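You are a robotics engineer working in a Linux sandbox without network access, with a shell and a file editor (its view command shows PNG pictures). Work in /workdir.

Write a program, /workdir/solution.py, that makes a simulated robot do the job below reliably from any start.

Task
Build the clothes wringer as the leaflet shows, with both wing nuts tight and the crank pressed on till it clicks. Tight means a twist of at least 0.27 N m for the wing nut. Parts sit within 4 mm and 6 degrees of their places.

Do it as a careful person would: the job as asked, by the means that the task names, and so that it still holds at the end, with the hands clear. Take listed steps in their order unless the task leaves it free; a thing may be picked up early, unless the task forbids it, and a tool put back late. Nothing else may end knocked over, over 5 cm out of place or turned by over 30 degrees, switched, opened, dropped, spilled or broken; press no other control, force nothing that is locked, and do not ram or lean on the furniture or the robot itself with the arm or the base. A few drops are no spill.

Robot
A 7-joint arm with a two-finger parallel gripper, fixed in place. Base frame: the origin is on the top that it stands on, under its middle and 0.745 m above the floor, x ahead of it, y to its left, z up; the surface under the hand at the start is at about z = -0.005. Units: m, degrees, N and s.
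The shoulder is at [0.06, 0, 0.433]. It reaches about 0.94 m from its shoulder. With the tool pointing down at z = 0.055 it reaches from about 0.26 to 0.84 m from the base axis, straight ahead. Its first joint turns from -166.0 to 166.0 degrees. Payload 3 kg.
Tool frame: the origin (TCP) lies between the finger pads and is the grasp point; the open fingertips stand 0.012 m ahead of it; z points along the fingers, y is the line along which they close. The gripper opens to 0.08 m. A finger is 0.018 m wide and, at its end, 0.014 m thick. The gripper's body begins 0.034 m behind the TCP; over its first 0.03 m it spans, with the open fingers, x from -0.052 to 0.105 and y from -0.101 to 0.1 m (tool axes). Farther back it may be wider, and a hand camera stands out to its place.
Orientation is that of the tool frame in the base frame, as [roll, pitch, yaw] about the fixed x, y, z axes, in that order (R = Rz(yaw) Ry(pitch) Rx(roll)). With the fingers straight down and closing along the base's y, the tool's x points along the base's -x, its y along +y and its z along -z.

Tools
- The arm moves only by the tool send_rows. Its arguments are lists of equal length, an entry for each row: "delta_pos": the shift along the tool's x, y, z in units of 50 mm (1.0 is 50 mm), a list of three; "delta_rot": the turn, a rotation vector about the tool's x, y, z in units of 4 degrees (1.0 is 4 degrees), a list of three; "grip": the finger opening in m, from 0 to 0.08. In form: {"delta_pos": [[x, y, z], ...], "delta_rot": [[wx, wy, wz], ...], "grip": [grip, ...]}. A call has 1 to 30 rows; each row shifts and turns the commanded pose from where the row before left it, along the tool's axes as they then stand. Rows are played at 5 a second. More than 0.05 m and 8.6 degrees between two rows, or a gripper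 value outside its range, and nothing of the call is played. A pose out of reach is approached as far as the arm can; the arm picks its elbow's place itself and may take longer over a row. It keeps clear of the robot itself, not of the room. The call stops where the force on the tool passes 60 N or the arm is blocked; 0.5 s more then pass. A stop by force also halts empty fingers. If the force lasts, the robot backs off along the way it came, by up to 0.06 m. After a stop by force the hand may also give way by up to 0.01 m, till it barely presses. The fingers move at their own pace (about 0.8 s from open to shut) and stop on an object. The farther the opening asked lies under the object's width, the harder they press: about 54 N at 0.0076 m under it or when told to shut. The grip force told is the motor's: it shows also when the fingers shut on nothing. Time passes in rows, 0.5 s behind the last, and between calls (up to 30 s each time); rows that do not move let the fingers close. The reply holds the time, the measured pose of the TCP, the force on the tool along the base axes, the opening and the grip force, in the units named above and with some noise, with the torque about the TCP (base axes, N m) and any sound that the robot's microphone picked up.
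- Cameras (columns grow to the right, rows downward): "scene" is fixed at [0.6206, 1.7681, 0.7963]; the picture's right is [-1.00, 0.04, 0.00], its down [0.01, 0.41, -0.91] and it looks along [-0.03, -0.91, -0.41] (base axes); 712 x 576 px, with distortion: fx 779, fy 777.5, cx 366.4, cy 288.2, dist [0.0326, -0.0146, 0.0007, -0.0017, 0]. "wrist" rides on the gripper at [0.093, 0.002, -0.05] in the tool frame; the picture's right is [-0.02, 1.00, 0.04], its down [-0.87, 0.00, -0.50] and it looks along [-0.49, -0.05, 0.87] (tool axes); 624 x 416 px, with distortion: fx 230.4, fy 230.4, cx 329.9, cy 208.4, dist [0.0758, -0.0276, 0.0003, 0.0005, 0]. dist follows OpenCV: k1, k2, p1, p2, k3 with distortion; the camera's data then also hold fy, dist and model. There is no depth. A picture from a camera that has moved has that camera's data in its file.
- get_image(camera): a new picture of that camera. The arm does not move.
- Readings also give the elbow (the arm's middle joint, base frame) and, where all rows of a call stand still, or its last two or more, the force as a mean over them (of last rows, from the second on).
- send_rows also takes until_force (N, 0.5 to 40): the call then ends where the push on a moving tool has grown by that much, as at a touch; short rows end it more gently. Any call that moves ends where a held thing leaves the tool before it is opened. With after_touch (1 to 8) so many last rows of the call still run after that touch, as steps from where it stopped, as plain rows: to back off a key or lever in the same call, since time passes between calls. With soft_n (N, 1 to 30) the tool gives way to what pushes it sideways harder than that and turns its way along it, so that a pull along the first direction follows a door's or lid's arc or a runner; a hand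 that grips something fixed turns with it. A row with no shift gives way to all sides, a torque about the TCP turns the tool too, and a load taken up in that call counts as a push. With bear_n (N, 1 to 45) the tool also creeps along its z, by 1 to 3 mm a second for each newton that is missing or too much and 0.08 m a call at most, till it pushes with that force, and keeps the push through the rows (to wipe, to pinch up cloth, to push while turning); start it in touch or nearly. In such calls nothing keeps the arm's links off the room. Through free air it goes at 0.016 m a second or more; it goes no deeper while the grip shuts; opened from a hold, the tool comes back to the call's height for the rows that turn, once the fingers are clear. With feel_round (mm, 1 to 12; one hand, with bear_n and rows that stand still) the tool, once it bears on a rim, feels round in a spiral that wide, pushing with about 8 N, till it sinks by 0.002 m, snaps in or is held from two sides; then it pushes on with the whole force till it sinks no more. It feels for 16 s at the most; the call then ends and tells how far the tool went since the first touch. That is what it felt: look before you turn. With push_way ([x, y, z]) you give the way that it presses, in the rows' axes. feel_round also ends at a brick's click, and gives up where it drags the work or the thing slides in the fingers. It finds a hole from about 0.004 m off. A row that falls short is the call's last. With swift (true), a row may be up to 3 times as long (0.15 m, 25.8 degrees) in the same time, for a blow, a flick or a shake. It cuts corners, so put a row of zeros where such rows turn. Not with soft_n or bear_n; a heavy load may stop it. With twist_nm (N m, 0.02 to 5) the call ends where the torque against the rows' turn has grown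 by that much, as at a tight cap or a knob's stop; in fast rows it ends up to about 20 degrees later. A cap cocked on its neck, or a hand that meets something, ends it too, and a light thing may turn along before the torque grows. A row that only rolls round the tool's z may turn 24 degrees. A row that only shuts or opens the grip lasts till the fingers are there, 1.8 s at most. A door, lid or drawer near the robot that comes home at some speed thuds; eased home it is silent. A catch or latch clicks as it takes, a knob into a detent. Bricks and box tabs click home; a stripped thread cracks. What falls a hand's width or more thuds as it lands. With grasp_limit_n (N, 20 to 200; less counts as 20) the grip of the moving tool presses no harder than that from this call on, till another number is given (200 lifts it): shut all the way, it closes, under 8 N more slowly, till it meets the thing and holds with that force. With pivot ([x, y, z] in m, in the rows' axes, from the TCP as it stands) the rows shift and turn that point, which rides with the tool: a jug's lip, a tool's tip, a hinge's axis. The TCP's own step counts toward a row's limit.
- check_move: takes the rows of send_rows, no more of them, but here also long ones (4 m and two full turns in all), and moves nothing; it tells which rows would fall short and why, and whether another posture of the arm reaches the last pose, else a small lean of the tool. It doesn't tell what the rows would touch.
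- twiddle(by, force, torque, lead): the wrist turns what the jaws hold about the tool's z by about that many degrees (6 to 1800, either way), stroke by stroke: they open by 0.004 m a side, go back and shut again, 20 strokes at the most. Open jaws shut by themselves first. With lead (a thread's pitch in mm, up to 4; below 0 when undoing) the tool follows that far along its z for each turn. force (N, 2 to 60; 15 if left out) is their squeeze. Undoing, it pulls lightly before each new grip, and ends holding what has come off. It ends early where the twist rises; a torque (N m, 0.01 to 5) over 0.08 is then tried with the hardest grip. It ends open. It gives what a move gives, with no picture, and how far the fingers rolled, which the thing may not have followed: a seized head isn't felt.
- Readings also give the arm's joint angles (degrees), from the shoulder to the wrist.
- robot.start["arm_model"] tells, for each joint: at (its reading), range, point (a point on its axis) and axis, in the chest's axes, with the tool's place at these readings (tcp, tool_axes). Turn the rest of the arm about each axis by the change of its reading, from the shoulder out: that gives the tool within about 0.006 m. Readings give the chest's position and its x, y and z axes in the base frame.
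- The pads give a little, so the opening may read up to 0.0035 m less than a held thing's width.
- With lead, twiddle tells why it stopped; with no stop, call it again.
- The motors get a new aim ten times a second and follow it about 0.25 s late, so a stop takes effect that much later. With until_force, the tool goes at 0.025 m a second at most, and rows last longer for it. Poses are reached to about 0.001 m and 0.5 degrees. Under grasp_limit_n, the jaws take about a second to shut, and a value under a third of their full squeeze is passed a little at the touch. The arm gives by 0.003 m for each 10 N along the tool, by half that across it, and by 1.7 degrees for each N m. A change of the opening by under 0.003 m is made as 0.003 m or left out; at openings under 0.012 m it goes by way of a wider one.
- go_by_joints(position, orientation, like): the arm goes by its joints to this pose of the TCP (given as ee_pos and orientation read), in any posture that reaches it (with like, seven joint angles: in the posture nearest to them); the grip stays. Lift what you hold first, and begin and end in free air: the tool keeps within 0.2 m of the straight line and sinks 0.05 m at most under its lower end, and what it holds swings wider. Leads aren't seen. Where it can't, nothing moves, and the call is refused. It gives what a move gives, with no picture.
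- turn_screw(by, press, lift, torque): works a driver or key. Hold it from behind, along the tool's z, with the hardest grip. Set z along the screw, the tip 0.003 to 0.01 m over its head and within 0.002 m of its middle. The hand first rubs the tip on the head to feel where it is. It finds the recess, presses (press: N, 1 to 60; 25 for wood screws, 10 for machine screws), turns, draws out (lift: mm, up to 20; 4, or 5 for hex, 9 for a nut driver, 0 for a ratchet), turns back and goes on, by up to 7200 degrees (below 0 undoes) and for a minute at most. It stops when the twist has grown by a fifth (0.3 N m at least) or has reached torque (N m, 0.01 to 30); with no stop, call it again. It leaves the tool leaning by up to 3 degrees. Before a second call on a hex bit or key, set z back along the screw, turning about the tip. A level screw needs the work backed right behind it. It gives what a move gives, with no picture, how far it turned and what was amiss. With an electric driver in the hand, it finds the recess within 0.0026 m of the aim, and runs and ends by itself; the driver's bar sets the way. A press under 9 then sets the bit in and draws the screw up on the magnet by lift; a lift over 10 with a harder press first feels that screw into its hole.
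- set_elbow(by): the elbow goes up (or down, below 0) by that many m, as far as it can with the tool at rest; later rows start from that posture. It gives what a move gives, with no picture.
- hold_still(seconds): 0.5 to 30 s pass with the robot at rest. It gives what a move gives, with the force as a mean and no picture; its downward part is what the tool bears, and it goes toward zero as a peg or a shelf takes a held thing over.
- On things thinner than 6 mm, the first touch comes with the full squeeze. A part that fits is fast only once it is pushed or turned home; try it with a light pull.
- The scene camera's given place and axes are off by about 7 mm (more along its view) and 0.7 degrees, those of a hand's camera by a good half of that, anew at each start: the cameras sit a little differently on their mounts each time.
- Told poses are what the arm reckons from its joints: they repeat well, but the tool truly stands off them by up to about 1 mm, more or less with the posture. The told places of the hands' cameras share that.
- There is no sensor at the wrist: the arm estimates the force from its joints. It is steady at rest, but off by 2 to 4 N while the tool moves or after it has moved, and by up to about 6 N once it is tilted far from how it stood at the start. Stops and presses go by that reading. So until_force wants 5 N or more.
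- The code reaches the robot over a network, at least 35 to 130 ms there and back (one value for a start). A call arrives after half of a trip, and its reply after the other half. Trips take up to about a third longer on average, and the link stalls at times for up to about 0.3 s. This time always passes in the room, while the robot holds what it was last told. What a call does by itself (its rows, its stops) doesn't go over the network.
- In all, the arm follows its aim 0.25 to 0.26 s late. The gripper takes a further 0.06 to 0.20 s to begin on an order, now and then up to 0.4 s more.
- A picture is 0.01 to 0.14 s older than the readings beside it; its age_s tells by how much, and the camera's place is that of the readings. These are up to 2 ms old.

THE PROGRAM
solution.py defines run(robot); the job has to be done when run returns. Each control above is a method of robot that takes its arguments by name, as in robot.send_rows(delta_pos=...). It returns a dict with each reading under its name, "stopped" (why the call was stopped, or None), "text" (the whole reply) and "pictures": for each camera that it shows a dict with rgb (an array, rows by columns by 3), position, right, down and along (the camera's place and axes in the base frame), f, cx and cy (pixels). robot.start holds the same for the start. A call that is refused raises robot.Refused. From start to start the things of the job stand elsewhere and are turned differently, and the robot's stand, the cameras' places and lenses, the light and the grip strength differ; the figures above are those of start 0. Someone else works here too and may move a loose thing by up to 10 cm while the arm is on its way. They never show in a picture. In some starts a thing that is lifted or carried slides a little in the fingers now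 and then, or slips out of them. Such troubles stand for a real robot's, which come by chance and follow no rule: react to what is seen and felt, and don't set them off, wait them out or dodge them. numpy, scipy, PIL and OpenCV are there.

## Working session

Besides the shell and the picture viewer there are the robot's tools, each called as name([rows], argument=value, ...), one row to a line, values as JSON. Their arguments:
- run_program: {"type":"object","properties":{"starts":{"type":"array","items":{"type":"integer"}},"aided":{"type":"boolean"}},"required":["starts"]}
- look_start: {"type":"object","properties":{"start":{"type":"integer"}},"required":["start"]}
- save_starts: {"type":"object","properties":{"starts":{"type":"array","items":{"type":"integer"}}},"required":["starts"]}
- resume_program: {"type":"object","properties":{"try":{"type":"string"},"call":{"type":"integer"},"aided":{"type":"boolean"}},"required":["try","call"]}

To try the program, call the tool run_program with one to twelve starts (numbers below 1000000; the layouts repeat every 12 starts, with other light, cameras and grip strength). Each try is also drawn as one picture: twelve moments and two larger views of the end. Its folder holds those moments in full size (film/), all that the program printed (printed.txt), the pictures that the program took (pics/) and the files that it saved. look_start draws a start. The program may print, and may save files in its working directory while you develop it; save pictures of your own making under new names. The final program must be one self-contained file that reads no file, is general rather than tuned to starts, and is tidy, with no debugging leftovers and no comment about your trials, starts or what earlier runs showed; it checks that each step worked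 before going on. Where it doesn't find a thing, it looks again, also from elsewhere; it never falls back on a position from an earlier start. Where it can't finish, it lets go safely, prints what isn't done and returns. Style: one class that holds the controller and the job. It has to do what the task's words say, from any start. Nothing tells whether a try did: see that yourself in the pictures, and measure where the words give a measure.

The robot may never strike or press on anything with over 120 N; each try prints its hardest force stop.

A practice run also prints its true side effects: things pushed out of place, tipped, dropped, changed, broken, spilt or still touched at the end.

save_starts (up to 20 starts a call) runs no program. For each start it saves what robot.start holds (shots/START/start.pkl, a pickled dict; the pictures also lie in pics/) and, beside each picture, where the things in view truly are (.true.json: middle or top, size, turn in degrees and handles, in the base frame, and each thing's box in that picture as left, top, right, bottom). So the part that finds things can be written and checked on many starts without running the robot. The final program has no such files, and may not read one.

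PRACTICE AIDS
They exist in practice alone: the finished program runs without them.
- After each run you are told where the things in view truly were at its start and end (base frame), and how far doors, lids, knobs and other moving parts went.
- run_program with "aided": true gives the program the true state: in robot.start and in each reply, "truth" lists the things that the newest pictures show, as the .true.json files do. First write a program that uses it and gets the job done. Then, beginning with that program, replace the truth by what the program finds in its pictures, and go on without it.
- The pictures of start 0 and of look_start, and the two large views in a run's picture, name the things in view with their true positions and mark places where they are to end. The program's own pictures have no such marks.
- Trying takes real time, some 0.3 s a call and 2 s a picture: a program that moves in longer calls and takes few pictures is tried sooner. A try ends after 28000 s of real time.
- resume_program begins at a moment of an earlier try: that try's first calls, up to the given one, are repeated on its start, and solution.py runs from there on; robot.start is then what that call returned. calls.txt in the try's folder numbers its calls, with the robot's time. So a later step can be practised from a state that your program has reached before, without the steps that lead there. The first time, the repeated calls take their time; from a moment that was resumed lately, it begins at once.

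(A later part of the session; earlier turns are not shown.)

```bash
cd /workdir && cat src/f_see.py
```

```text
    # ------------------------------------------------------------ finding things

    def spot(self, x, y, z):
        """A pose in the axes that the frame had at first, from mm at the kit's nominal size."""
        return self.site @ shift(np.array([x, y, z]) * self.scale * MM)

    def set_scene(self, frame):
        """Builds the solids of the kit and of all that stands round the frame."""
        self.frame = self.site = frame
        self.kinds = kit(self.scale, self.hand)
        self.stand = (solid(*frame_shape(), step=4, scale=self.scale), frame)
        self.rests = (solid(*rests_shape(), step=4, scale=self.scale), frame)
        self.board = (solid([box(*BOARD_X, *BOARD_Y, -40, BOARD_TOP)], step=50, scale=self.scale), frame)
        self.table = (solid([box(-900, 900, -900, 900, -90, TABLE_TOP)], step=900, scale=self.scale), frame)
        self.fixed = [self.table, self.board, self.stand, self.rests, (solid(*robot_shape(0), step=15), np.eye(4)),
                      (solid(*backdrop_shape(), step=15), frame)]
        self.ground = [self.board, self.rests]
        self.keep_out = (solid(*robot_shape(18), step=15), np.eye(4))
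        self.floors = frame[2, 3] + np.array([TABLE_TOP, BOARD_TOP, BATTEN_TOP]) * self.scale * MM

    def approach_frame(self, attempt):
        """Goes over the frame, as the scene camera or, failing that, a look round shows it; gives a view from there."""
        def over(place):
            heading = np.degrees(np.arctan2(place[1], place[0])) - 90
            self.move(raised(self.aim, LOOKOUT - self.aim[2, 3]),
                      shift(np.r_[place[:2], LOOKOUT]) @ turn(EZ, heading) @ at_mm(-70, 0, 0) @ turn(EY, 170), rest=1)
            return self.picture()

        if attempt:
            view = over(0.55 * turn(EZ, 120 - 40 * attempt)[:3, 0])
        else:
            view = make_view(self.robot.start["pictures"]["scene"])
        frame = sight_frame(view)
        return None if frame is None else over(frame[:3, 3])

    def find_frame(self, attempt):
        """Finds the frame, and with it the kit's size and the true seat of the hand's camera; gives the views taken."""
        views = [self.approach_frame(attempt)]
        rough = views[0] and sight_frame(views[0])
        if rough is None:
            return None
        self.scale = 1.0
        self.set_scene(raised(rough, 5 * MM - rough[2, 3]))
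        views += self.look_from(SURVEY)
        frame, self.scale, self.lens = calibrate(views[:7], rough, 1.0, np.eye(4), (12, 9, 7, 5, 4, 3, 2, 1.5))
        frame, self.scale, self.lens = calibrate(views, frame, self.scale, self.lens, (1.5, 1, 0.7, 0.6, 0.6))
        self.set_scene(frame)
        for view in views:
            self.balance(view)
        log("frame", self.frame[:3, 3] / MM, self.scale, self.lens[:3, 3] / MM, support(*self.stand, views[:7]))  # DEV
        return views if support(*self.stand, views[:7]) > 0.25 else None

    def pushed_frame(self, views, reach=0.012, turns=(0,)):
        """The frame's new pose if the pictures show that it has been pushed, else None."""
        s, others = self.stand[0], self.scenery()[1:]
        rough = max((best_shift(s, self.frame @ turn(EZ, a), views, grid(reach, 0.003), 2, others, 120) for a in turns),
                    key=lambda f: f[0])[1]
        fits = [refine(s, T, views, (4, 3, 2, 1.3, 0.9, 0.6), others, LEVEL) for T in (self.frame, rough)]
        score, T = max(((support(s, T, views, others), T) for T in fits), key=lambda f: f[0])
        moved = np.linalg.norm(apply(T, s.corners) - apply(self.frame, s.corners), axis=1).max()
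        log("follow", len(views), round(support(*self.stand, views, others), 2), round(score, 2), (T - self.frame)[:3, 3] @ self.frame[:3, :3] / MM, round(turn_between(T, self.frame), 2))  # DEV
        return T if moved > MM and score > max(0.3, 1.15 * support(*self.stand, views, others)) else None

    def follow_frame(self):
        """Looks where the frame now stands; all that is fitted to it has gone along."""
        self.grip = 0.08
        views = self.look_round(self.frame[:3, 3], 240, 3)
        T = self.pushed_frame(views, 0.11, range(-24, 25, 3)) if len(views) > 1 else None
        if T is not None:
            log("FRAME MOVED")  # DEV
            for thing in self.steps + [part for part in self.parts if part.seat]:
                thing.T = T @ inverse(self.frame) @ thing.T
            self.frame = T
            self.fixed[2] = self.stand = (self.stand[0], T)

    def look_from(self, stances):
        """Pictures from those of the stances that the arm can take."""
        return [self.picture() for stance in stances if self.travel(self.stance(*stance))]

    def balance(self, view):
        """Notes where the view shows the hand and the board, and the board's colour in it."""
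        view.free = ~np.any([silhouette(view, s, T, 2) for s, T in self.hand(view.tool, view.opening)], axis=0)
        if self.site is None:
            return
        x, y = np.meshgrid(np.linspace(*BOARD_X, 80), np.linspace(*BOARD_Y, 30))
        pixels = project(view, apply(self.site, np.stack([x, y, 0 * x], -1) * self.scale * MM))
        rim = np.vstack([pixels[0], pixels[:, -1], pixels[-1, ::-1], pixels[::-1, 0]])
        view.board = cv2.fillPoly(np.zeros(view.free.shape, np.uint8), [np.clip(rim, -1e6, 1e6).astype(np.int32)], 1)
        shown = pixels[in_sight(view, pixels)]
        if len(shown) > 60:
            self.grey = np.log(np.median(sample(view.rgb, shown), axis=0) + 8).astype(np.float32)
        view.grey = self.grey

    def scenery(self, but=None):
        """All that can hide something: (solid, pose) pairs."""
        return [self.stand] + [(p.kind.solid, self.tool @ self.hold if p is self.held else p.T)
                               for p in self.parts if p is not but and p.T is not None]

    def likely_places(self, kind, views, others, count):
        """The places where the pictures agree most on something of the kind's colour that isn't known yet."""
        x, y = np.meshgrid(np.arange(-600, 620, 4.0), np.arange(-258, 260, 4.0))
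        best = np.zeros(x.shape)
        for z in (8, 24) if kind.large else (0, 9, 17):
            points = apply(self.site, np.stack([x, y, 0 * x + z], -1) * MM)
            votes, weights = np.zeros(x.shape), np.full(x.shape, 0.15)
            for view in views:
                pixels = project(view, points)
                weight = in_sight(view, pixels) * np.minimum(0.22 / np.linalg.norm(points - view.T[:3, 3], axis=2), 1) ** 3
                unknown = 1 - sample(covered(view, others).astype(np.uint8), pixels)
                votes += weight * unknown * sample(colour_map(view, kind.colour.split()[0]), pixels) / 255
                weights += weight * (0.3 + 0.7 * unknown)
            open_table = ((y < 112) | (x > 170)) & (np.linalg.norm(points[..., :2], axis=2) > 0.21)
            near, wide = (ndimage.gaussian_filter((votes / weights) ** 2 * open_table, kind.solid.radius / MM / k,
                                                  mode="constant") for k in (12, 5))
            best = np.maximum(best, near - 0.8 * wide)
        peaks = np.argwhere((best == ndimage.maximum_filter(best, 5)) & (best > max(0.01, 0.15 * best.max())))
        return [points[i, j] for i, j in sorted(peaks, key=lambda p: -best[p[0], p[1]])[:count]]

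    def merit(self, kind, T, views, others):
        """How well the edges and the colour in the pictures bear out a part of this kind at pose T.

        A washer that is seen edge on looks like any line, so such pictures don't count.
        """
        s, inside, around = kind.solid, [], []
        views = [view for view in views if kind.name != "washer" or abs(unit((view.T - T)[:3, 3]) @ T[:3, 2]) > 0.25]
        if not views:
            self.terms = ()  # DEV
            return 0.0
        for view in views:
            colour = colour_map(view, kind.colour) * ~covered(view, others)
            inside.append(colour[silhouette(view, s, T) & view.free])
            around.append(colour[silhouette(view, s, T, 7) & ~silhouette(view, s, T, 3) & view.free])
        fill, spill = (sum(c.sum(dtype=float) for c in cs) / 255 / (sum(map(len, cs)) + 1) for cs in (inside, around))
        self.terms = (round(support(s, T, views, others + self.ground), 2), round(float(fill), 2), round(float(spill), 2))  # DEV
        edges = support(s, T, views, others + self.ground)
        return edges * min(1, (0.7 if kind.large else 0.3) + 2.5 * fill) + 0.25 * (fill - spill)

    def settle(self, kind, T, views, others):
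        """Lays a part that is seen nearly flat on the table, the board or a batten exactly so, if that fits as well."""
        s = kind.solid
        down = nearest_rest(kind, T)
        flat, best = about(apply(T, s.middle), swing(down, -EZ)) @ T, (support(s, T, views, others) - 0.05, T)
        for floor, (under, _) in zip(self.floors, (self.table, self.board, self.rests)):
            laid = shift(EZ * (floor - apply(flat, s.corners)[:, 2].min())) @ flat
            if abs(laid[2, 3] - flat[2, 3]) < 7 * MM and angle(down, -EZ) < 25:
                laid = refine(s, laid, views, (2, 1.3, 0.9, 0.6), others, LEVEL)
                local = apply(inverse(self.site) @ laid, s.points)
                clear = min(distance(thing[0], local).min() for thing in (self.board, self.rests)) > -1.5 * MM
                if clear and distance(under, local).min() < 1.5 * MM:
                    best = max(best, (support(s, laid, views, others), laid), key=lambda found: found[0])
        return best[1]

    def plausible(self, kind, T, others):
        """Whether a loose part can be at pose T: on something, in nothing, and about as it would come to rest."""
        s, middle = kind.solid, apply(T, kind.solid.middle)
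        inside = any(distance(other, apply(inverse(P), middle)[None])[0] < 0 for other, P in others + [self.rests])
        afloat = abs(min(gap((s, T), thing, 0.01) for thing in self.fixed[:4] + others)) > (7 if kind.large else 4.5) * MM
        return not inside and not afloat and angle(nearest_rest(kind, T), -EZ) < (33 if kind.name == "bar" else 40)

    def fit_at(self, kind, place, views, others):
        """The merit and pose of the best fit of a loose part near a place."""
        def worth(T):
            """A large part's outline is much the same either way up, so what its top adds counts extra."""
            return support(s, T, views, hiding) * (1 + 0.08 * T[2, 2] * kind.large) + self.plausible(kind, T, others)

        s, views, hiding = kind.solid, views_of(place, kind.solid.radius, views), others + self.ground
        if len(views) < 2:
            return 0.0, None
        reach = max(0.009, s.radius * (0.8 if kind.name == "crank" else 0.45))
        rough = [T for _, T in rough_poses(kind, place, views[:4], others, reach, np.arange(7) * 4.7 * MM + self.floors[0])]
        fits = [polish(s, rough[:6], views, hiding, worth)]
        if not kind.large:
            fits = [self.settle(kind, T, views, hiding) for T in fits + rough[:3]]
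        return max(((self.merit(kind, T, views, others), T) for T in fits if self.plausible(kind, T, others)),
                   key=lambda found: found[0], default=(0.0, None))

    def enough(self, kind):
        """The merit from which on a part counts as found; it is less after each hunt for it over the whole table."""
        return (0.55 if kind.large else 0.43) - 0.07 * min(kind.hunts, 2)

    def search(self, kind, views):
        """Finds the missing parts of a kind in the pictures, anywhere on the table; places that have misled count less."""
        def doubt(T):
            return 0.15 * sum(other is kind and norm(apply(T, kind.solid.middle) - place) < 8 * MM for other, place in self.mirages)

        others, count = self.scenery(), 3 if kind.large else 5 if kind.colour in ("red", "yellow") else 9
        found = [self.fit_at(kind, place, views, others) for place in self.likely_places(kind, views, others, count)]
        found = sorted(((merit - doubt(T), T) for merit, T in found if merit > 0.3), key=lambda f: -f[0])
        self.found = list(found)  # DEV
        for part in self.parts:
            if part.kind is kind and part.T is None and found and found[0][0] > self.enough(kind):
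                part.T = found[0][1]
                middle = apply(part.T, kind.solid.middle)
                found = [f for f in found if norm(apply(f[1], kind.solid.middle) - middle) > 13 * MM]

    def look_round(self, place, height, count=4):
        """Pictures of a place from several sides, from that height over it or from as near there as the arm can."""
        over = np.r_[unit(place[:2]) * np.clip(norm(place[:2]), 0.42, 0.8), place[2]]
        x, y, z = apply(inverse(self.site), over) / MM
        stances = [next((T for up in range(0, 200, 25) for front in (0, 0.6 * up + 30)
                         if self.strain(T := self.stance(x, y - front, z + height + up, heading)) < 8 and self.room(T) >= FREE_AIR), None)
                   for heading in (190, 270, 350, 90, 230, 310)]
        now = self.lean_and_heading(self.aim)[1]
        stances = sorted([T for T in stances if T is not None][:count], key=lambda T: self.lean_and_heading(T)[1])
        if stances and now > np.mean([self.lean_and_heading(T)[1] for T in stances]):
            stances.reverse()
        return [self.picture() for T in stances if self.travel(T)]

    def lose(self, part):
        """Notes that a part is not where it was thought to be."""
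        log("LOST", part.kind.name)  # DEV
        part.near = apply(part.T, part.kind.solid.middle)
        part.T, part.seat, part.felt = None, None, False
        self.mirages.append((part.kind, part.near))

    def lose_fallen(self, part):
        """Notes that a part has left the hand anyhow and may lie on any of its sides."""
        part.kind.rests = part.kind.falls
        part.T, part.near = None, self.tool[:3, 3]

    def review(self, views, but=None):
        """Checks the loose parts that the pictures should show plainly."""
        for part in self.parts:
            if part is not but and not part.seat and part.T is not None:
                s, others = part.kind.solid, self.scenery(part)
                middle = apply(part.T, s.middle)
                plain = [view for view in views_of(middle, s.radius, views, 3) if norm(view.T[:3, 3] - middle) < 0.2 + 3 * s.radius
                         and (in_sight(view, project(view, points := apply(part.T, s.points[::3])))
                              & unblocked(view, points, others + self.ground)).mean() > 0.7]
                if plain:  # DEV
                    log("  review", part.kind.name, len(plain), round(self.merit(part.kind, part.T, plain, others), 2))  # DEV
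                if plain and self.merit(part.kind, part.T, plain, others) < SEEN and self.refit(part, part.T, plain)[0] < SEEN:
                    self.lose(part)

    def refit(self, part, T, views):
        """The merit and pose of a part that should lie within a few millimetres of T."""
        kind, others = part.kind, self.scenery(part)
        freely = refine(kind.solid, T, views, (4, 3, 2, 1.3, 0.9, 0.6), others + self.ground, (np.eye(3), (3, 3, 2, 4, 4, 6)))
        fits = [unspun(kind, self.settle(kind, P, views, others + self.ground), T) for P in (freely, T)]
        return max(((self.merit(kind, P, views, others), P) for P in fits), key=lambda f: f[0])

    def confirm(self, part, T, views):
        """Notes how a part lies that should be at T, by close pictures of it; tells whether they show it."""
        kind, others = part.kind, self.scenery(part)
        score, found = self.refit(part, T, views)
        log("inspect", kind.name, round(score, 2), self.terms, "moved", (found - T)[:3, 3] / MM, round(turn_between(T, found), 1), true_error(self, kind, found))  # DEV
        if score < 0.7:
            wider = self.fit_at(kind, apply(T, kind.solid.middle), views, others)
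            log("wider", round(wider[0], 2)) if wider[0] > score + 0.08 else 0  # DEV
            score, found = wider if wider[0] > score + 0.08 else (score, found)
        show(self, views, kind, found)  # DEV
        least = SEEN if part.felt else self.enough(kind)
        if score < least or support(kind.solid, found, views[-1:], others + self.ground) < SEEN / 2:
            self.lose(part)
            return False
        part.T = found
        return True

    def examine(self, part):
        """Makes sure how a loose part lies, by close looks from several sides."""
        self.grip, middle = 0.08, apply(part.T, part.kind.solid.middle)
        views = self.look_round(middle, 150 if part.kind.large else 80, 3)
        log("EXAMINE", part.kind.name, len(views))  # DEV
        if len(views) > 1:
            self.confirm(part, part.T, views)

    def hunt(self, kind=None):
        """Looks for lost parts round where they last were; for one of the given kind, also all over the table."""
        def seek(views):
            self.review(views)
            for other in self.kinds.values():
                if any(p.kind is other and p.T is None for p in self.parts):
                    self.search(other, views)
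                    log("SEEK", other.name, len(views), [(round(f[0], 2), apply(inverse(self.site), f[1][:3, 3]) / MM) for f in self.found[:3]])  # DEV

        for part in self.parts:
            if part.T is None and part.near is not None:
                self.grip = 0.08
                place, part.near = np.r_[part.near[:2], self.floors[1]], None
                seek(self.look_round(place, 200 if part.kind.large else 125))
        if kind and not self.loose(kind):
            self.grip, kind.hunts = 0.08, kind.hunts + 1
            aside = 35 * turn(EZ, 130 * kind.hunts)[:2, 0]
            seek(self.look_from([(x + aside[0], y + aside[1], *rest) for x, y, *rest in SURVEY]))

    def loose(self, kind):
        """The parts of a kind that have been seen and are not fitted yet."""
        return [part for part in self.parts if part.kind is kind and not part.seat and part.T is not None]
```

```bash
cd /workdir && cat src/g_plan.py
```

```text
    # ------------------------------------------------------------ planning

    def hand(self, T, opening):
        """The palm and both fingers as (solid, pose) pairs."""
        out = shift(EY * opening / 2)
        return [(self.palm, T), (self.finger, T @ out), (self.finger, T @ np.diag([-1, -1, 1, 1]) @ out)]

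    def obstacles(self, but=None):
        return self.fixed + self.scenery(but)[1:]

    def strain(self, T):
        """How awkward tool poses are for the arm; infinite where they can't be taken."""
        arm, lean = self.posture(T), np.degrees(np.arccos(np.clip(-T[..., 2, 2], -1, 1)))
        cost = (lean / 60 + 3 * ramp(np.abs(arm.roll), 130, 180) ** 2 + 6 * ramp(arm.bend, 25, -25) ** 2
                + 2 * arm.aside ** 2 + 2 * ramp(arm.spare, 0.04, 0.005) ** 2 + 3 * ramp(arm.spare, 0.39, 0.425))
        return np.where((lean < 72) & (arm.spare > 0.005) & (arm.spare < 0.425) & (arm.bend > -25), cost, np.inf)

    def crowding(self, T, opening, things):
        """How tight the hand stands among things; infinite where it touches them."""
        arm, cost = self.posture(T), 0.0
        wrist = (self.wrist, shift(arm.wrist) @ swing(EZ, arm.axis))
        if any(gap(wrist, thing, FREE_AIR) < FREE_AIR for thing in things):
            return np.inf
        for piece, least, ample in zip(self.hand(T, opening), (2.5, 0.4, 0.4), (10, 4, 4)):
            for thing in things:
                room = gap(piece, thing, ample * MM) / MM
                if room < least:
                    return np.inf
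                on_floor = piece[0] is self.finger and (thing is self.table or thing is self.board)
                cost += (0.1 if on_floor else 1.2) * ((ample - room) / (ample - least)) ** 2
        return cost

    def room(self, T):
        """How far the hand and what it holds keep from everything at tool pose T, up to the width of free air."""
        moving = self.hand(T, max(self.grip, self.opening))
        moving += [(self.held.kind.solid, T @ self.hold)] if self.held else []
        return min(gap(piece, thing, FREE_AIR) for thing in self.obstacles(self.held) + [self.keep_out] for piece in moving)

    def way_out(self, T):
        """The nearest pose in free air that the tool reaches from T in a straight line, or None."""
        least = min(self.room(T) - 0.5 * MM, 2 * MM)
        ahead, front = self.frame[:3, 0], -self.frame[:3, 1]
        for way in (unit(backward(T) + outward(T)), backward(T), -T[:3, 2], unit(front + EZ / 3), unit(ahead + EZ / 3),
                    unit(EZ / 3 - front)):
            for length in np.arange(0, 0.17, 0.005):
                room = self.room(P := shift(way * length) @ T)
                if room < least:
                    break
                if room >= FREE_AIR and all(self.room(raised(P, up)) > 6 * MM for up in np.arange(0.015, 0.21 - P[2, 3], 0.015)):
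                    return P
        return None

    def route(self, start, end):
        """Poses that lead from one pose in free air to another: up as far as needed, across, and down."""
        ends = [[T] + [raised(T, height - T[2, 3]) for height in HEIGHTS if height > T[2, 3] + 0.01] for T in (start, end)]
        lowest = self.floors[1] + min(0.1, norm((end - start)[:2, 3]))
        ways = sorted(([a, b] for a in ends[0] for b in ends[1] if min(a[2, 3], b[2, 3]) > lowest),
                      key=lambda way: way[0][2, 3] + way[1][2, 3])
        for by_front in (False, True):
            for way in ways:
                if by_front:
                    heading = np.mean([self.lean_and_heading(T)[1] for T in way])
                    front = shift(np.r_[self.spot(170, -140, 0)[:2, 3], max(T[2, 3] for T in way)])
                    way.insert(1, front @ turn(EZ, heading) @ turn(EY, 180))
                poses = [T for a, b in zip(way, way[1:]) for T in self.between(a, b, 0.02, 10)]
                arm = self.posture(np.array(poses))
                if arm.spare.min() > 0.002 and arm.bend.min() > min(0, arm.bend[0] - 5, arm.bend[-1] - 5) and all(
                        self.room(T) > FREE_AIR - MM for first in (2, 0, 3, 1) for T in poses[first::4]):
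                    return way
        return None

    def travel(self, goal):
        """Goes to a tool pose, over and around things and feeling its way in; tells whether the tool arrived."""
        start, end = self.way_out(self.aim), self.way_out(goal)
        if start is None:
            log("NO WAY OUT")  # DEV
            self.feel(raised(self.tool, max(0, self.frame[2, 3] + 0.25 - self.tool[2, 3])), 10)
            start = self.aim
        way = None if end is None else self.route(start, end)
        log("travel", apply(inverse(self.frame), goal[:3, 3]) / MM, way and [int(T[2, 3] / MM) for T in way], end is None)  # DEV
        if way is None:
            return False
        way = [start] + way + [end]
        way = [b for a, b in zip([self.aim] + way, way) if not np.allclose(a, b)] or [end]
        return self.move(*way, rest=1) and (np.allclose(end, goal) or self.feel(goal, 10) < 3 * MM)

    def seat_goals(self, seat):
        """Where a part may be let go for a seat: in it, or a little above, from where it slides home."""
        return [Record(T=about(raised(T, drop * MM)[:3, 3], turn(self.frame[:3, 0], tilt)) @ raised(T, drop * MM),
                       seat=seat, drop=drop * MM, tilt=tilt, cost=drop / 6 + tilt / 8)
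                for T in lookalikes(seat.kind, seat.T) for drop in seat.drops for tilt in seat.tilts]

    def berths(self, part, things):
        """Poses in which a part can rest on free places of the board."""
        kind, s = part.kind, part.kind.solid
        points = np.array([self.spot(x, y, BOARD_TOP)[:3, 3] for x in range(-340, 380, 20) for y in range(-180, 60, 20)])
        room = np.min([distance(other, apply(inverse(P), points + EZ * 5 * MM)) for other, P in things[2:]], axis=0)
        beside = distance(self.stand[0], apply(inverse(self.frame), points))
        costs = (4 * ramp(room, 0.08, 0) ** 2 + 2 * ramp(beside, 0.13, 0.05) + np.linalg.norm(points - part.T[:3, 3], axis=1)
                 + 6 * np.abs(np.linalg.norm(points, axis=1) - 0.6))
        rests = [(T, period) for down, period in kind.rests
                 if (size := np.ptp(apply(T := resting(s, down), s.corners), axis=0)).min() > 0.2 * size[2]]
        chosen, found = [], []
        for k in np.argsort(costs):
            if len(chosen) < 3 + 3 * kind.large and all(norm(points[k] - points[other]) > 0.07 for other in chosen):
                chosen.append(k)
                poses = [shift(points[k]) @ turn(EZ, a) @ T for T, period in rests for a in range(0, period, 30)]
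                found += [(costs[k] + 3 * (T[2, 2] < 0.9), T) for T in poses
                          if all(gap((s, T), thing, 0.01) >= 0.01 for thing in things[2:])]
        if kind.name == "shelf":
            found += [(0.0, T) for T in (self.spot(*SHELF_REST) @ at_mm(x, 0, 0) for x in (0, 20, -20))
                      if all(gap((s, T), thing, 0.005) >= 0.005 for thing in things[4:])]
        return found

    def berth_goals(self, kind, T, cost):
        """Where a part may be let go to rest at T: there, or tipped so little that it settles there."""
        s, goals = kind.solid, []
        if kind.large:
            tilts, axes = (62,) * (len(kind.rests) > 1), [EX]
        else:
            tilts, axes = (8,) if s.half[2] > 0.02 else (9, 18), [EY] if kind.tube else [EY, EX]
        for P in lookalikes(kind, T):
            goals += [Record(T=raised(P, drop * MM), rest=T, seat=None, drop=drop * MM, cost=cost + drop)
                      for drop in (0, 3, 8)[:2 + (kind.name == "washer")]]
            for tipped in [P @ turn(axis, side * tilt) for tilt in tilts for axis in axes for side in SIDES if T[2, 2] > 0.99]:
                corner = s.corners[apply(tipped, s.corners)[:, 2].argmin()]
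                goals.append(Record(T=shift(apply(P, corner) - apply(tipped, corner)) @ tipped, rest=T, seat=None, drop=0.0,
                                    cost=cost + min(turn_between(P, tipped) / 8, 3)))
        return goals

    def appraise(self, grasp, option, things):
        """What the tightness of taking or letting go a part by a grasp adds to the cost; notes the best opening."""
        T = option.T @ (grasp.H if hasattr(option, "seat") else grasp.G)
        shut = self.crowding(T, grasp.width, things)
        shut += (0, 5, np.inf)[min(2, sum(norm((T - P)[:3, 3]) < 0.01 and turn_between(T, P) < 18 for P in self.shunned))]
        if shut == np.inf or hasattr(option, "seat"):
            return shut if shut == np.inf else (shut + self.crowding(T, grasp.width + LET_GO, things)) / 2
        cost, option.opening = min((extra + self.crowding(T, grasp.width + more, things), grasp.width + more)
                                   for more, extra in ((12 * MM, 0), (6 * MM, 0.5)))
        return shut + cost

    def plan(self, part, goals, things, berths=()):
        """The first move on the cheapest way to bring a part to one of the goals, if need be by way of berths.

        Places and grasps are the nodes of a graph; its edges are checked for room only once they lie on the best path.
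        """
        kind = part.kind
        grasps = [Record(G=inverse(self.hold), H=inverse(self.hold), width=self.opening, cost=0, fits=True)] if self.held else kind.grasps
        takes = [[Record(T=P, cost=5) for P in lookalikes(kind, T)] for T in [part.T] + [T for _, T in berths]] + [[]]
        puts = [[]] + [self.berth_goals(kind, T, cost) for cost, T in berths] + [goals]
        end, edges = len(puts) - 1, {}
        for place in range(end + 1):
            for options, way in ((takes[place], 1), (puts[place], -1)):
                holds = np.array([grasp.G if way > 0 else grasp.H for grasp in grasps])
                tools = np.array([option.T for option in options]).reshape(-1, 1, 4, 4) @ holds
                lowest = (tools[..., 2, :3] @ self.palm.corners.T).min(-1) + tools[..., 2, 3]
                costs = np.where(lowest > self.floors[int(0 < place < end)] + 2 * MM, self.strain(tools), np.inf)
                for k, g in np.argwhere((costs < np.inf) & [grasp.fits or not (place == end and goals[0].seat) for grasp in grasps]):
                    cost = costs[k, g] + options[k].cost + (grasps[g].cost if way > 0 else 0.1)
                    edges.setdefault((place, end + 1 + g)[::way], []).append([cost, False, options[k]])
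        if self.held:
            edges[0, end + 1] = [[1, True, Record(T=None, opening=None)]]
        weights = np.zeros((end + 1 + len(grasps),) * 2)
        for edge, options in edges.items():
            options.sort(key=lambda option: option[0])
            weights[edge] = options[0][0]
        weights = csr_matrix(weights)
        while True:
            costs, before = dijkstra(weights, indices=0, return_predecessors=True)
            if costs[end] == np.inf:
                return None
            nodes = [end]
            while nodes[0]:
                nodes.insert(0, before[nodes[0]])
            path = list(zip(nodes, nodes[1:]))
            edge = next((edge for edge in path[:1] + path[:0:-1] if not edges[edge][0][1]), None)
            if edge is None:
                take, put = (edges[edge][0][2] for edge in path[:2])
                return Record(part=part, cost=costs[end], grasp=grasps[nodes[1] - end - 1], T=take.T,
                              opening=take.opening, goal=put, moves=len(path) // 2)
            cost, _, option = edges[edge][0]
            option = Record(**vars(option))
            edges[edge][0] = [cost + self.appraise(grasps[max(edge) - end - 1], option, things), True, option]
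            edges[edge].sort(key=lambda option: option[0])
            weights[edge] = edges[edge][0][0]

    def plan_step(self, seat):
        """The best next move for a seat, with any of the loose parts of its kind that have been seen."""
        goals, plans = self.seat_goals(seat), []
        for roundabout in (False, True):
            for part in self.loose(seat.kind):
                things = self.obstacles(part)
                plans.append(self.plan(part, goals, things, self.berths(part, things) if roundabout else ()))
            best = min(filter(None, plans), key=lambda plan: plan.cost, default=None)
            if best and best.cost < 20:
                break
        return best

    def plan_aside(self, part):
        """The best move that brings a part to a free place."""
        things = self.obstacles(part)
        goals = [goal for cost, T in self.berths(part, things) for goal in self.berth_goals(part.kind, T, cost)]
        if part is self.held and part.kind.large:
            goals.append(Record(T=part.T, rest=part.T, seat=None, drop=0.0, cost=0.0))
        return self.plan(part, goals, things) if goals else None

    def plan_pinch(self, part):
        """A move that gets a small part out of a spot where none of its grasps has room."""
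        if part.kind.large:
            return None
        s, things, best = part.kind.solid, self.obstacles(part), None
        places = np.unique([apply(T, s.middle)[:2].round(4) for _, T in self.berths(part, things)], axis=0)
        lowest = np.r_[apply(part.T, s.middle)[:2], apply(part.T, s.corners)[:, 2].min()]
        rests = [shift(np.r_[place, self.floors[1]]) @ turn(EZ, a) @ shift(-lowest) @ part.T
                 for place in places for a in range(0, 360, 45)]
        for grasp in pinches(s, part.T):
            take, cost = Record(T=part.T), grasp.cost + self.strain(part.T @ grasp.G)
            bound = best.cost if best else np.inf
            if cost < bound and (cost := cost + self.appraise(grasp, take, things)) < bound:
                goals = (Record(T=T, rest=T, seat=None, drop=0.0) for T in sorted(rests, key=lambda T: self.strain(T @ grasp.G)))
                goal = next((goal for goal in goals if self.appraise(grasp, goal, things) < 3), None)
                if goal:
                    best = Record(part=part, cost=cost, grasp=grasp, T=part.T, opening=take.opening, goal=goal, moves=1)
        return best

    def plan_clearing(self, part):
        """A move that takes away a loose neighbour of a part, the nearest that can be taken."""
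        near = [(gap((part.kind.solid, part.T), (other.kind.solid, other.T), 0.05), k) for k, other in enumerate(self.parts)
                if other is not part and not other.seat and other.T is not None]
        return next(filter(None, (self.plan_aside(self.parts[k]) for room, k in sorted(near) if room < 0.05)), None)

    def within_reach(self, kind, T, things):
        """Whether any grasp of a part at pose T has room among the things."""
        return any(self.strain(P @ grasp.G) < 6 and self.appraise(grasp, Record(T=P), things) < np.inf
                   for P in lookalikes(kind, T) for grasp in kind.grasps)

    def plan_drag(self, part):
        """Where the shut fingertips can bear on a part that can't be grasped, and a way to draw it that frees it."""
        s, things = part.kind.solid, self.obstacles(part)
        points, middle = apply(part.T, s.points), apply(part.T, s.middle)
        ways = [way for way in (turn(EZ, a)[:3, 0] * length for length in (0.06, 0.03) for a in range(0, 360, 30))
                if all(gap((s, shift(way * u + EZ * 3 * MM) @ part.T), thing, MM) > 0 for u in (0.3, 0.6, 1) for thing in things)]
        ways.sort(key=lambda way: abs(norm(middle + way) - 0.6) - self.within_reach(part.kind, shift(way) @ part.T, things))
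        spots = (points + unit(middle - points) * 8 * MM)[::len(points) // 60 + 1]
        spots[:, 2] = [points[np.linalg.norm((points - spot)[:, :2], axis=1) < 0.02, 2].max() for spot in spots]
        tools = np.array([shift(spot + EZ * 9 * MM * np.sin(np.radians(abs(lean)))) @ turn(EZ, heading) @ turn(EY, 180 + lean)
                          @ at_mm(0, 0, -12) for spot in spots for heading in range(0, 360, 30) for lean in (0, 20, -20, 40, -40)])
        costs = self.strain(tools) + 4 * np.linalg.norm(tools[:, :2, 3] - middle[:2], axis=1) / s.radius
        best = [tools[k] for k in np.argsort(costs)[:200] if costs[k] < np.inf]
        return next(((T, way) for way in ways[:6] for T in best
                     if all(self.strain(P) + self.crowding(P, 0, things) < np.inf for P in (T, shift(way) @ T))), None)

    def plan_next(self, seat):
        """The next move toward filling a seat, or None."""
        others = (way(part) for way in (self.plan_aside, self.plan_pinch, self.plan_clearing) for part in self.loose(seat.kind))
        return self.plan_step(seat) or next(filter(None, others), None)

    def seats(self):
        """The leaflet's steps: each part's place, how far above it the part meets its guides, and how to let go."""
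        def seat(name, T, entry, drops=(0,), tilts=(0,)):
            return Record(kind=self.kinds[name], T=T, entry=entry * self.scale * MM, drops=drops, tilts=tilts,
                          done=False, missed=False)

        axle, along = SILL_TOP + 12.6 + SHAFT_RADIUS, turn(EY, 90)
        block, washer = SILL_TOP + 61.6, POST_TOP + BAR_THICK
        ends, studs = [(s * POST_X, 0) for s in SIDES], [(s * POST_X, -s * STUD_Y) for s in SIDES]
        return ([seat("pan", self.spot(0, 0, 10.2), 5.5)]
                + [seat("fork", self.spot(*xy, SILL_TOP), POST_TOP - SILL_TOP, range(0, 40, 3)) for xy in ends]
                + [seat("drive roller", self.spot(0, 0, axle) @ along, block - axle + SHAFT_RADIUS),
                   seat("top roller", self.spot(0, 0, axle + 2 * ROLLER_RADIUS) @ along, 10)]
                + [seat("block", self.spot(*xy, block), POST_TOP - block, range(0, 30, 2)) for xy in ends]
                + [seat("spring", self.spot(*xy, block + 14.3), 9.5, (0, 1.5, 3)) for xy in ends]
                + [seat("bar", self.spot(0, 0, POST_TOP), STUD_TOP - POST_TOP)]
                + [seat("washer", self.spot(*xy, washer), STUD_TOP - washer, (1, 3, 5, 7)) for xy in studs]
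                + [seat("nut", self.spot(*xy, STUD_TOP - 7.2), 7.2) for xy in studs]
                + [seat("shelf", self.spot(0, PIN_Y, PIN_FOOT), PIN_TOP - PIN_FOOT, (21,), range(14, 30, 2))]
                + [seat("guide", self.spot(s * PIN_X, PIN_Y, PIN_FOOT + 8.4), PIN_TOP - PIN_FOOT - 8.4, (0, 2, 4, 6))
                   for s in SIDES]
                + [seat("crank", self.spot(DRIVE_END - 17, 0, axle) @ along, 19)])
```

```bash
cd /workdir && cat src/h_act.py
```

```text
    # ------------------------------------------------------------ taking and setting down

    def inspect(self, plan):
        """Looks at a part from close by on the way to its grasp; tells whether the plan still holds."""
        part, s = plan.part, plan.part.kind.solid
        at = plan.T @ plan.grasp.G
        top = apply(part.T, s.corners)[:, 2].max()
        hover = backed(at, top - at[2, 3] + 32 * MM)
        upright = pose(swing(at[:3, 2], -EZ)[:3, :3] @ at[:3, :3], np.r_[at[:2, 3], top + 55 * MM])
        first = [raised(T, up * MM) @ at_mm(-back, 0, 0) for up in (0, 30, 70, 110) for back in (60, 30)
                 for T in (upright, raised(hover, 20 * MM))]
        self.grip = min(plan.opening, 0.08)
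        first = next((T for T in first if self.strain(T) < 9 and self.room(T) >= FREE_AIR), raised(hover, 0.05))
        views = [self.picture() for T in (first, hover) if self.travel(T)]
        arrived = norm((self.tool - hover)[:3, 3]) < 6 * MM and turn_between(self.tool, hover) < 3
        if not arrived:
            self.shunned.append(at)
        if not views:
            return False
        self.review(views, part)
        if not self.confirm(part, plan.T, views):
            return False
        still = norm((part.T - plan.T)[:3, 3]) < 6 * MM and turn_between(part.T, plan.T) < 10
        plan.T = part.T
        at, things = plan.T @ plan.grasp.G, self.obstacles(part)
        return (arrived and still and not any(other.T is None and other.near is not None for other in self.parts)
                and min(gap(piece, thing, MM) for piece in self.hand(at, self.grip) for thing in things) > -MM)

    def onto_batten(self, part):
        """How far aside to grasp a washer that overhangs its batten, so that the first pad pushes it on and not off."""
        points = apply(self.site, self.rests[0].points) - part.T[:3, 3]
        under, across = points[np.linalg.norm(points, axis=1) < 0.03], self.site[:3, 0]
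        if part.kind.name != "washer" or not len(under) or part.T[2, 3] < self.floors[2] - 2 * MM or abs(part.T[2, 2]) < 0.9:
            return np.eye(4)
        return shift(across * np.clip(under.mean(0) @ across, -2.5 * MM, 2.5 * MM))

    def take(self, plan):
        """Grasps a part from over it and lifts it; tells whether it is in the hand."""
        part, grasp, start = plan.part, plan.grasp, self.tool
        at, gentle = self.onto_batten(part) @ plan.T @ grasp.G, part.kind.name in ("pan", "washer") or not grasp.firm
        self.steer(backed(at, self.tool[2, 3] - at[2, 3] - 12 * MM), step=0.008, rest=0)
        for height in (14, 3) if outward(at).any() else (3,):
            self.feel(backed(at, height * MM), 9)
        left = self.feel(at, 9)
        if left < 2.5 * MM:
            if grasp.grounded:
                self.steer(raised(at, -7 * MM), step=MM / 2, until_force=5)
            self.set_grip(0, grasp_limit_n=30 if gentle else 200)
            slip = inverse(self.tool) @ plan.T @ grasp.G
            log("took", part.kind.name, "width", round(grasp.width / MM, 1), self.opening / MM, slip[:3, 3] / MM, self.reply["grip_force"])  # DEV
            if abs(self.opening - grasp.width) < 4.5 * MM or not grasp.firm and self.opening > 6 * MM:
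                self.held, self.width, self.askew, part.felt = part, self.opening, False, False
                self.hold = pose(rotation(rotvec(slip) * EY), slip[:3, 3] * [1, 0, 1]) @ inverse(grasp.H)
                self.steer(raised(self.tool, 0.015 if outward(at).any() else 0.025), step=0.008, rest=0)
                return self.held is not None
            part.felt, part.kind.rests = self.opening > MM, part.kind.falls
            self.set_grip(plan.opening)
        log("TAKE FAILED")  # DEV
        self.shunned.append(at)
        self.steer(start, step=0.01)
        self.examine(part)
        return False

    def check_hold(self):
        """Looks at the part in the hand; tells whether it still sits as it did. A spring is too slight to be judged so.

        That it has slid down must fit the picture clearly better than that it hasn't, and a slide aside better again.
        """
        kind, s = self.held.kind, self.held.kind.solid
        if kind.name == "spring" or not self.in_plain_view(self.tool):
            return True
        view = self.picture()
        palm, *fingers = self.hand(view.tool, self.opening)
        view.free = ~silhouette(view, *palm, 2)
        others, was = fingers + self.scenery(self.held), view.tool @ self.hold
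        axes, to_beat, found = swing(view.tool[:3, 2], -backward(view.tool)) @ view.tool, 0.2, was
        pitches = np.arange(-9, 10) * (1.5 if kind.large else 5)
        scores = []  # DEV
        for down, aside, slide in ((0, 0, 0.1), (8, 1, 2), (6, 9, 2))[:2 + (kind.name == "guide")]:
            shifts = np.array([[x, 0, z] for x in range(-aside, aside + 1) for z in range(down + 1)]) @ axes[:3, :3].T * MM
            rough = sorted((best_shift(s, view.tool @ about(3 * MM * EZ, turn(EY, pitch)) @ self.hold, [view], shifts, 2, others, 100)
                            for pitch in (pitches if down else [0])), key=lambda f: -f[0])
            fits = [refine(s, T, [view], (4, 3, 2, 1.3, 0.9, 0.6), others, (axes, (0.1, 0.1, slide, 0.3, 4 * slide, 0.3)))
                    for T in [was] + [T for _, T in rough[:4]]]
            score, T = max(((support(s, T, [view], others), T) for T in fits), key=lambda f: f[0])
            scores.append(score)  # DEV
            if score > to_beat:
                to_beat, found = score + 0.11, unspun(kind, T, was)
        slid = np.linalg.norm(apply(found, s.corners) - apply(was, s.corners), axis=1).max()
        log("hold", kind.name, round(slid / MM, 1), (inverse(view.tool) @ found - self.hold)[:3, 3] / MM, np.degrees(rotvec(inverse(view.tool) @ found @ inverse(self.hold))), np.round(scores, 2).tolist(), true_error(self, kind, was), true_error(self, kind, found))  # DEV
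        show(self, [view], kind, found)  # DEV
        if slid < max(1.5 * MM, 0.025 * s.radius):
            return True
        log("SLID")  # DEV
        self.hold = inverse(view.tool) @ found
        return False

    def in_plain_view(self, T):
        """Whether the camera would see the held part with the tool at T."""
        points = apply(T @ self.hold, self.held.kind.solid.points)
        return unblocked(Record(T=T @ self.mount), points, self.scenery(self.held)).mean() > 0.8

    def bite(self, goal):
        """How far past the rim of its guides a part has to sink to be surely in them; a tilted one binds early."""
        return MM / np.tan(np.radians(goal.tilt)) if goal.tilt else 3 * MM if goal.seat.kind.name == "spring" else 6 * MM

    def lower(self, end, out):
        """Moves the tool against a direction to a pose, or till the held part is stopped; gives the way that is left."""
        for force in (7, 9):
            if not self.held or self.steer(end, step=0.003, until_force=force) or (self.tool - end)[:3, 3] @ out < 3 * MM:
                break
        return (self.tool - end)[:3, 3] @ out

    def insert(self, goal, out):
        """Lowers the held part into its guides, trying to the sides where it meets their rim; tells whether it went in."""
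        kind, depth, beyond = self.held.kind, goal.seat.entry - goal.drop, MM * (goal.drop == 0)
        rings = ((0, 1), (1.2, 6), (2.4, 10))[:2 + goal.seat.missed]
        asides = [swing(EZ, out)[:3, :3] @ turn(EZ, a)[:3, 0] * radius * MM for radius, count in rings
                  for a in np.arange(count) * 360 / count]
        end = goal.T @ inverse(self.hold)
        self.steer(shift(out * (depth + 7 * MM)) @ end)
        for aside in asides:
            self.steer(shift(out * (depth + 3 * MM) + aside) @ end)
            left = self.lower(shift(aside - out * beyond) @ end, out) - beyond
            if self.askew:
                return False
            log("left", round(left / MM, 1), "of", round(depth / MM, 1), aside @ self.frame[:3, :3] / MM, true_error(self, kind, self.tool @ self.hold))  # DEV
            inside = left < max(2.5 * MM, depth - self.bite(goal))
            steady = not (kind.large or not inside and not aside.any()) or self.check_hold()
            if inside and (steady or self.misfit(kind, self.tool @ self.hold, goal.T) < 5 * MM):
                return True
            self.steer(shift(out * (depth + (3 if steady else 14) * MM - left)) @ self.tool)
            if not steady:
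                return False
        goal.seat.missed = True
        return False

    def misfit(self, kind, T, goal):
        """How far a part at pose T is, at its worst point, from lying as it would at the goal."""
        corners = kind.solid.corners
        return min(np.linalg.norm(apply(unspun(kind, P, goal), corners) - apply(goal, corners), axis=1).max()
                   for P in lookalikes(kind, T))

    def carry(self, goal):
        """Takes the held part to a tool pose; a small one goes round the front of the frame rather than across it."""
        x, y, _ = apply(inverse(self.frame), np.linspace(self.tool[:3, 3], goal[:3, 3])).T
        across = np.mean((np.abs(x) < 0.14) & (y > -0.085) & (y < 0.06)) * np.hypot(np.ptp(x), np.ptp(y))
        for along in np.clip(x[[0, -1]], -0.18, 0.18) if across > 0.12 and not self.held.kind.large else ():
            stops = (pose(goal[:3, :3], np.r_[apply(self.frame, [along, -0.14, 0])[:2], z]) for z in HEIGHTS[2:])
            stop = next((T for T in stops if self.strain(T) < 9 and self.room(T) >= FREE_AIR), None)
            if stop is None or not self.travel(stop):
                break
        return not self.askew and self.travel(goal)

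    def deliver(self, goal, firm):
        """Brings the held part to the goal or, failing that, to a free place; gives the goal that it has reached."""
        part, kind = self.held, self.held.kind
        for attempt in range(7):
            out = goal.T[:3, 2] if goal.seat and kind.name == "crank" else EZ
            over, hold = 14 * MM + (goal.seat.entry - goal.drop if goal.seat else 0), self.hold
            poised = shift(out * over) @ goal.T @ inverse(hold)
            stop = poised if self.in_plain_view(poised) else self.way_out(poised)
            arrived = stop is not None and not self.askew and self.carry(stop) and not self.askew
            steady = arrived and (not firm or self.check_hold())
            if steady and stop is not poised:
                arrived = steady = self.feel(poised, 10) < 3 * MM and not self.askew
            if steady:
                if not goal.seat:
                    self.lower(raised(goal.T, -MM) @ inverse(hold), EZ)
                if (not goal.seat or self.insert(goal, out)) and not self.askew:
                    return goal
            if not self.held or self.askew and not goal.seat:
                break
            slid = hold is not self.hold
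            if not slid and not self.askew:
                self.shunned.append(goal.T @ inverse(hold))
            again = attempt < 4 and not self.askew and (not arrived or slid and not (goal.seat and kind.name == "bar"))
            goals = again and (self.seat_goals(goal.seat) if goal.seat else self.berth_goals(kind, goal.rest, 0))
            plan = goals and self.plan(part, goals, self.obstacles(part)) or self.plan_aside(part)
            log("REPLAN", arrived, slid, plan and bool(plan.goal.seat))  # DEV
            if not plan:
                break
            goal = plan.goal
        if self.held:
            self.set_down([] if goal.seat else [goal.T])
        return None

    def set_down(self, places=()):
        """Sets the held part down by touch, at one of the poses or else where it was taken from."""
        part = self.held
        for T in [raised(P @ inverse(self.hold), up) for P in [*places, part.T] for up in (0.04, 0.08)]:
            if not self.held or self.travel(T):
                break
        self.lower(raised(self.tool, self.floors[0] - self.tool[2, 3]), EZ)
        if self.held:
            self.let_go()
            self.lose_fallen(part)

    def let_go(self, tilted=False):
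        """Opens the fingers a little and draws them off; a tilted part gets a tap on its high edge, lest it stay wedged."""
        self.held.T, self.held = self.tool @ self.hold, None
        self.set_grip(self.opening + LET_GO + MM)
        here, downhill = self.tool, -9 * np.sign(self.tool[2, 1])
        for y, z in ((0, -10), (downhill, -10), (downhill, 0), (downhill, -10)) if tilted else ():
            self.feel(here @ at_mm(0, y, z), 8)
        away = self.way_out(self.aim)
        self.steer(self.aim @ at_mm(0, 0, -35) if away is None else away, step=0.006)

    def press_on(self, seat):
        """Pushes the held crank along its shaft until it clicks, then draws the rollers back to the middle."""
        def short():
            return (self.tool @ self.hold - seat.T)[:3, 3] @ out

        def clicked():
            return "snap" in self.heard or "click" in self.heard

        out, pushes = seat.T[:3, 2], []
        while self.held and len(pushes) < 30 and short() > -8 * MM and not (pushes and pushes[-1] - min(pushes) > 14):
            last, stride = clicked(), out * max(MM, short() / 2)
            self.play([shift(-stride * k / 4) @ self.aim for k in (1, 2, 3, 4, 4, 4)])
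            pushes.append(self.reply["ft_force"] @ out)
            log("press", last, short() / MM, pushes[-1])  # DEV
            if last:
                break
        for _ in range(2):
            self.steer(shift(-out * short()) @ self.tool, step=MM)
        return clicked()

    def see_seated(self, part, seat, views):
        """The support and pose of a part that was let go on its way into a seat."""
        kind, s, others = part.kind, part.kind.solid, self.scenery(part)
        goal = min(lookalikes(kind, seat.T), key=lambda T: turn_between(T, part.T))
        if kind.name in ("nut", "crank"):
            starts = [goal @ turn(EZ, a) for a in range(0, 180 if kind.name == "nut" else 360, 6)]
            shifts = np.arange(-9, 9, 0.5)[:, None] * MM * goal[:3, 2]
        else:
            starts = [goal, pose(part.T[:3, :3], goal[:3, 3])]
            shifts = np.arange(-MM, seat.entry + 3 * MM, MM / 2)[:, None] * EZ
        rough = sorted((best_shift(s, T, views, shifts, 1, others, 100) for T in starts), key=lambda f: -f[0])
        fits = [refine(s, T, views, (2, 1.3, 0.9, 0.6), others, (goal, (0.5, 0.5, 1, 1, 1, 3)))
                for T in [goal] + [T for _, T in rough[:2]]]
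        scores = [support(s, T, views, others) for T in fits]
        best = 0 if scores[0] > 0.85 * max(scores) and len(starts) == 2 else int(np.argmax(scores))
        log("seen", kind.name, len(views), np.round(scores, 2).tolist(), (fits[best] - goal)[:3, 3] @ self.frame[:3, :3] / MM, round(turn_between(unspun(kind, fits[best], goal), goal), 1), "merit", round(self.merit(kind, fits[best], views, others), 2), "seat", true_error(self, kind, goal))  # DEV
        show(self, views, kind, fits[best])  # DEV
        return scores[best], fits[best]

    def check_seat(self, part, seat):
        """Looks whether a part sits in its seat, and notes where it is."""
        views = [self.picture()]
        if self.pushed_frame(views) is not None:
            self.follow_frame()
        for least, more in ((0.33, 2), (SEEN, 0)):
            score, T = self.see_seated(part, seat, views)
            off = norm(apply(T, part.kind.solid.middle * EZ) - apply(seat.T, part.kind.solid.middle * EZ))
            if score > least and off < 3.7 * MM and abs(T[:3, 2] @ seat.T[:3, 2]) > np.cos(np.radians(6)):
                part.T, part.seat = T if part.kind.name in ("nut", "crank") else seat.T, seat
                return True
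            if more:
                views += self.look_round(seat.T[:3, 3], 60, more)
        log("NOT SEATED")  # DEV
        part.T = T
        if score < 0.3:
            self.lose(part)
        return False

    def fell_home(self, part, seat):
        """Whether a part that was lost at a seat has dropped into it rather than beside it."""
        if part.T is not None or part.near is None or norm(part.near[:2] - seat.T[:2, 3]) > 0.045 or part.kind.name == "crank":
            return False
        self.hunt()
        if part.T is not None:
            return False
        part.T = seat.T
        return self.check_seat(part, seat)

    def drag(self, part):
        """Draws a part that can't be grasped where it lies to a better place; tells whether that could be tried."""
        plan = self.plan_drag(part)
        log("DRAG", part.kind.name, plan and plan[1] / MM)  # DEV
        if not plan:
            return False
        on, way = plan
        self.grip = 0.0
        if not self.travel(raised(on, 0.012)):
            return False
        self.steer(raised(on, -5 * MM), step=MM, until_force=6)
        pressed = raised(self.aim, -6 * MM)
        self.play([pressed] * 3)
        self.play(self.between(pressed, shift(way) @ pressed, 0.004, 3), until_force=25)
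        self.steer(raised(self.tool, 0.03), step=0.008)
        self.lose_fallen(part)
        return True

    def carry_out(self, plan):
        """Makes a planned move; tells whether it has filled a seat."""
        log("plan", plan.part.kind.name, describe(self, plan))  # DEV
        goal = self.inspect(plan) and self.take(plan) and self.deliver(plan.goal, plan.grasp.firm)
        if not goal:
            return False
        fast = not (goal.seat and plan.part.kind.name == "crank") or self.press_on(goal.seat)
        if self.held is None:
            return False
        self.let_go(bool(goal.seat and goal.tilt))
        if not goal.seat:
            plan.part.T = goal.rest
            if plan.goal.seat and plan.goal.seat.missed:
                self.follow_frame()
        return bool(goal.seat) and fast and self.check_seat(plan.part, goal.seat)

    # ------------------------------------------------------------ the wing nuts

    def snug(self, idle):
        """Turns on in small steps to learn whether a nut has come home, and tightens it if so.

        The torque readings are coarse, so the last few are averaged and their mean on the free thread is taken off.
        """
        twists = []
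        for _ in range(40):
            self.play([self.aim @ turn(EZ, 1.5)] * 3)
            twists.append(self.reply["moment"][2] - np.mean(idle))
            log("snug", round((np.degrees(rotvec(inverse(self.tool) @ self.aim)[2])) / 1.7, 2), round(twists[-1], 2), self.joints[6], self.opening)  # DEV
            if len(twists) > 1 and min(twists[-2:]) > 1.5 * TIGHT or sum(twists[-4:]) / 4 > TIGHT:
                return True
            if len(twists) > 9 and np.mean(twists[-6:]) < TIGHT / 5:
                break
        return False

    def tighten(self, part):
        """Runs a wing nut down its stud in half turns until it is tight; tells whether it is."""
        seat, pitch = part.seat, 1.5 * self.scale * MM
        home = self.frame[2, 3] + (POST_TOP + BAR_THICK + 3) * self.scale * MM
        wide, hub = 46 * self.scale * MM, part.kind.grasps[0].G
        upright = pose(swing(part.T[:3, 2], EZ)[:3, :3] @ part.T[:3, :3], np.r_[seat.T[:2, 3], max(part.T[2, 3], home)])
        at = min((T @ hub for T in lookalikes(part.kind, upright)), key=lambda T: abs(self.posture(T).roll + 45))
        self.grip = wide
        if not (self.travel(raised(at, 0.03)) and self.steer(raised(at, 0.01)) and self.steer(at, until_force=12)):
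            return False
        tight, sweep, idle = False, 90 - self.posture(at).roll, [0.05] * 4
        for stroke in range(22):
            self.set_grip(0, grasp_limit_n=200)
            count = int(np.ceil(sweep / (15 if at[2, 3] - hub[2, 3] > home + 2 * pitch else 6)))
            sink = min(pitch * sweep / 360, at[2, 3] - hub[2, 3] - home)
            turned = self.play([raised(self.aim, -sink * k / count) @ turn(EZ, sweep * k / count) for k in range(1, count + 1)],
                               twist_nm=0.45)
            log("stroke", stroke, turned, round((self.tool[2, 3] - hub[2, 3] - home) / MM, 1), 0, self.reply["moment"], self.reply["ft_force"], self.joints[6], self.opening)  # DEV
            if turned and self.reply["moment"][2] < 0.35:
                idle.append(self.reply["moment"][2])
            else:
                tight = self.snug(idle)
            self.aim = self.tool
            self.set_grip(wide)
            if tight:
                break
            here = pose(swing(self.tool[:3, 2], -EZ)[:3, :3] @ self.tool[:3, :3], at[:3, 3] - EZ * sink)
            back = 180 * (self.posture(here).roll > 30)
            at = here @ turn(EZ, -back)
            self.play([here @ turn(EZ, -back * k / 8) for k in range(1, 9)])
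            self.steer(at)
            sweep = 90 - self.posture(at).roll
        self.steer(raised(self.tool, 0.035), step=0.008)
        views = [self.picture()]
        if self.pushed_frame(views) is not None:
            self.follow_frame()
        part.T = self.see_seated(part, seat, views)[1]
        log("TIGHT", tight, (part.T[2, 3] - home) / MM)  # DEV
        return tight and part.T[2, 3] < home + 2 * MM and "crack" not in self.heard

    # ------------------------------------------------------------ the job

    def make_way(self, seat):
        """Moves aside the loose parts that filling a seat would hem in."""
        for part in self.parts:
            if part.kind is not seat.kind and not part.seat and part.T is not None:
                things = self.obstacles(part)
                if (gap((part.kind.solid, part.T), self.stand, 0.1) < 0.1
                        and not self.within_reach(part.kind, part.T, things + [(seat.kind.solid, seat.T)])
                        and (plan := self.plan_aside(part))):
                    self.carry_out(plan)

    def fit(self, seat):
        """Does one step of the leaflet; tells whether it worked."""
        self.make_way(seat)
        stuck = 0
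        for attempt in range(24):
            self.hunt(seat.kind)
            plan, self.heard = self.plan_step(seat), ""
            if not plan:
                for part in self.loose(seat.kind):
                    self.examine(part)
                plan = self.plan_next(seat)
            if plan and (self.carry_out(plan) or plan.part.kind is seat.kind and self.fell_home(plan.part, seat)):
                return seat.kind.name != "nut" or self.tighten(plan.part) or self.tighten(plan.part)
            if not plan:
                log("NO PLAN", seat.kind.name)  # DEV
                stuck += 1
                if stuck > 5:
                    break
                for part in self.loose(seat.kind):
                    if not self.drag(part):
                        self.lose(part)
        return False

    def survey(self):
        """Finds the frame and the parts of the kit; tells whether the frame was found."""
        views = next(filter(None, map(self.find_frame, range(6))), None)
        if views:
            self.steps = self.seats()
            self.parts = [Record(kind=kind, T=None, seat=None, near=None, felt=False)
                          for kind in self.kinds.values() for _ in range(kind.count)]
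            for kind in self.kinds.values():
                self.search(kind, views)
        return bool(views)

    def withdraw(self):
        """Lets go of what is held and takes the hand clear of the work."""
        if self.held:
            self.set_down()
        if self.site is not None:
            self.travel(self.stance(220, -100, 320, 250))

    def build(self):
        """Does the leaflet's steps in their order, as far as they work."""
        if self.survey():
            for seat in self.steps:
                seat.done = self.fit(seat)
                if not seat.done:
                    break

    def report(self):
        """Prints how far the job has come."""
        left = [seat.kind.name for seat in self.steps if not seat.done]
        if not self.steps:
            print("Not done: the wringer's frame wasn't found, so nothing is fitted.")
        elif left:
            print("Not done: still to be fitted are", ", ".join(left))
        else:
            print("The wringer is built: both wing nuts are tight and the crank has clicked on.")
```

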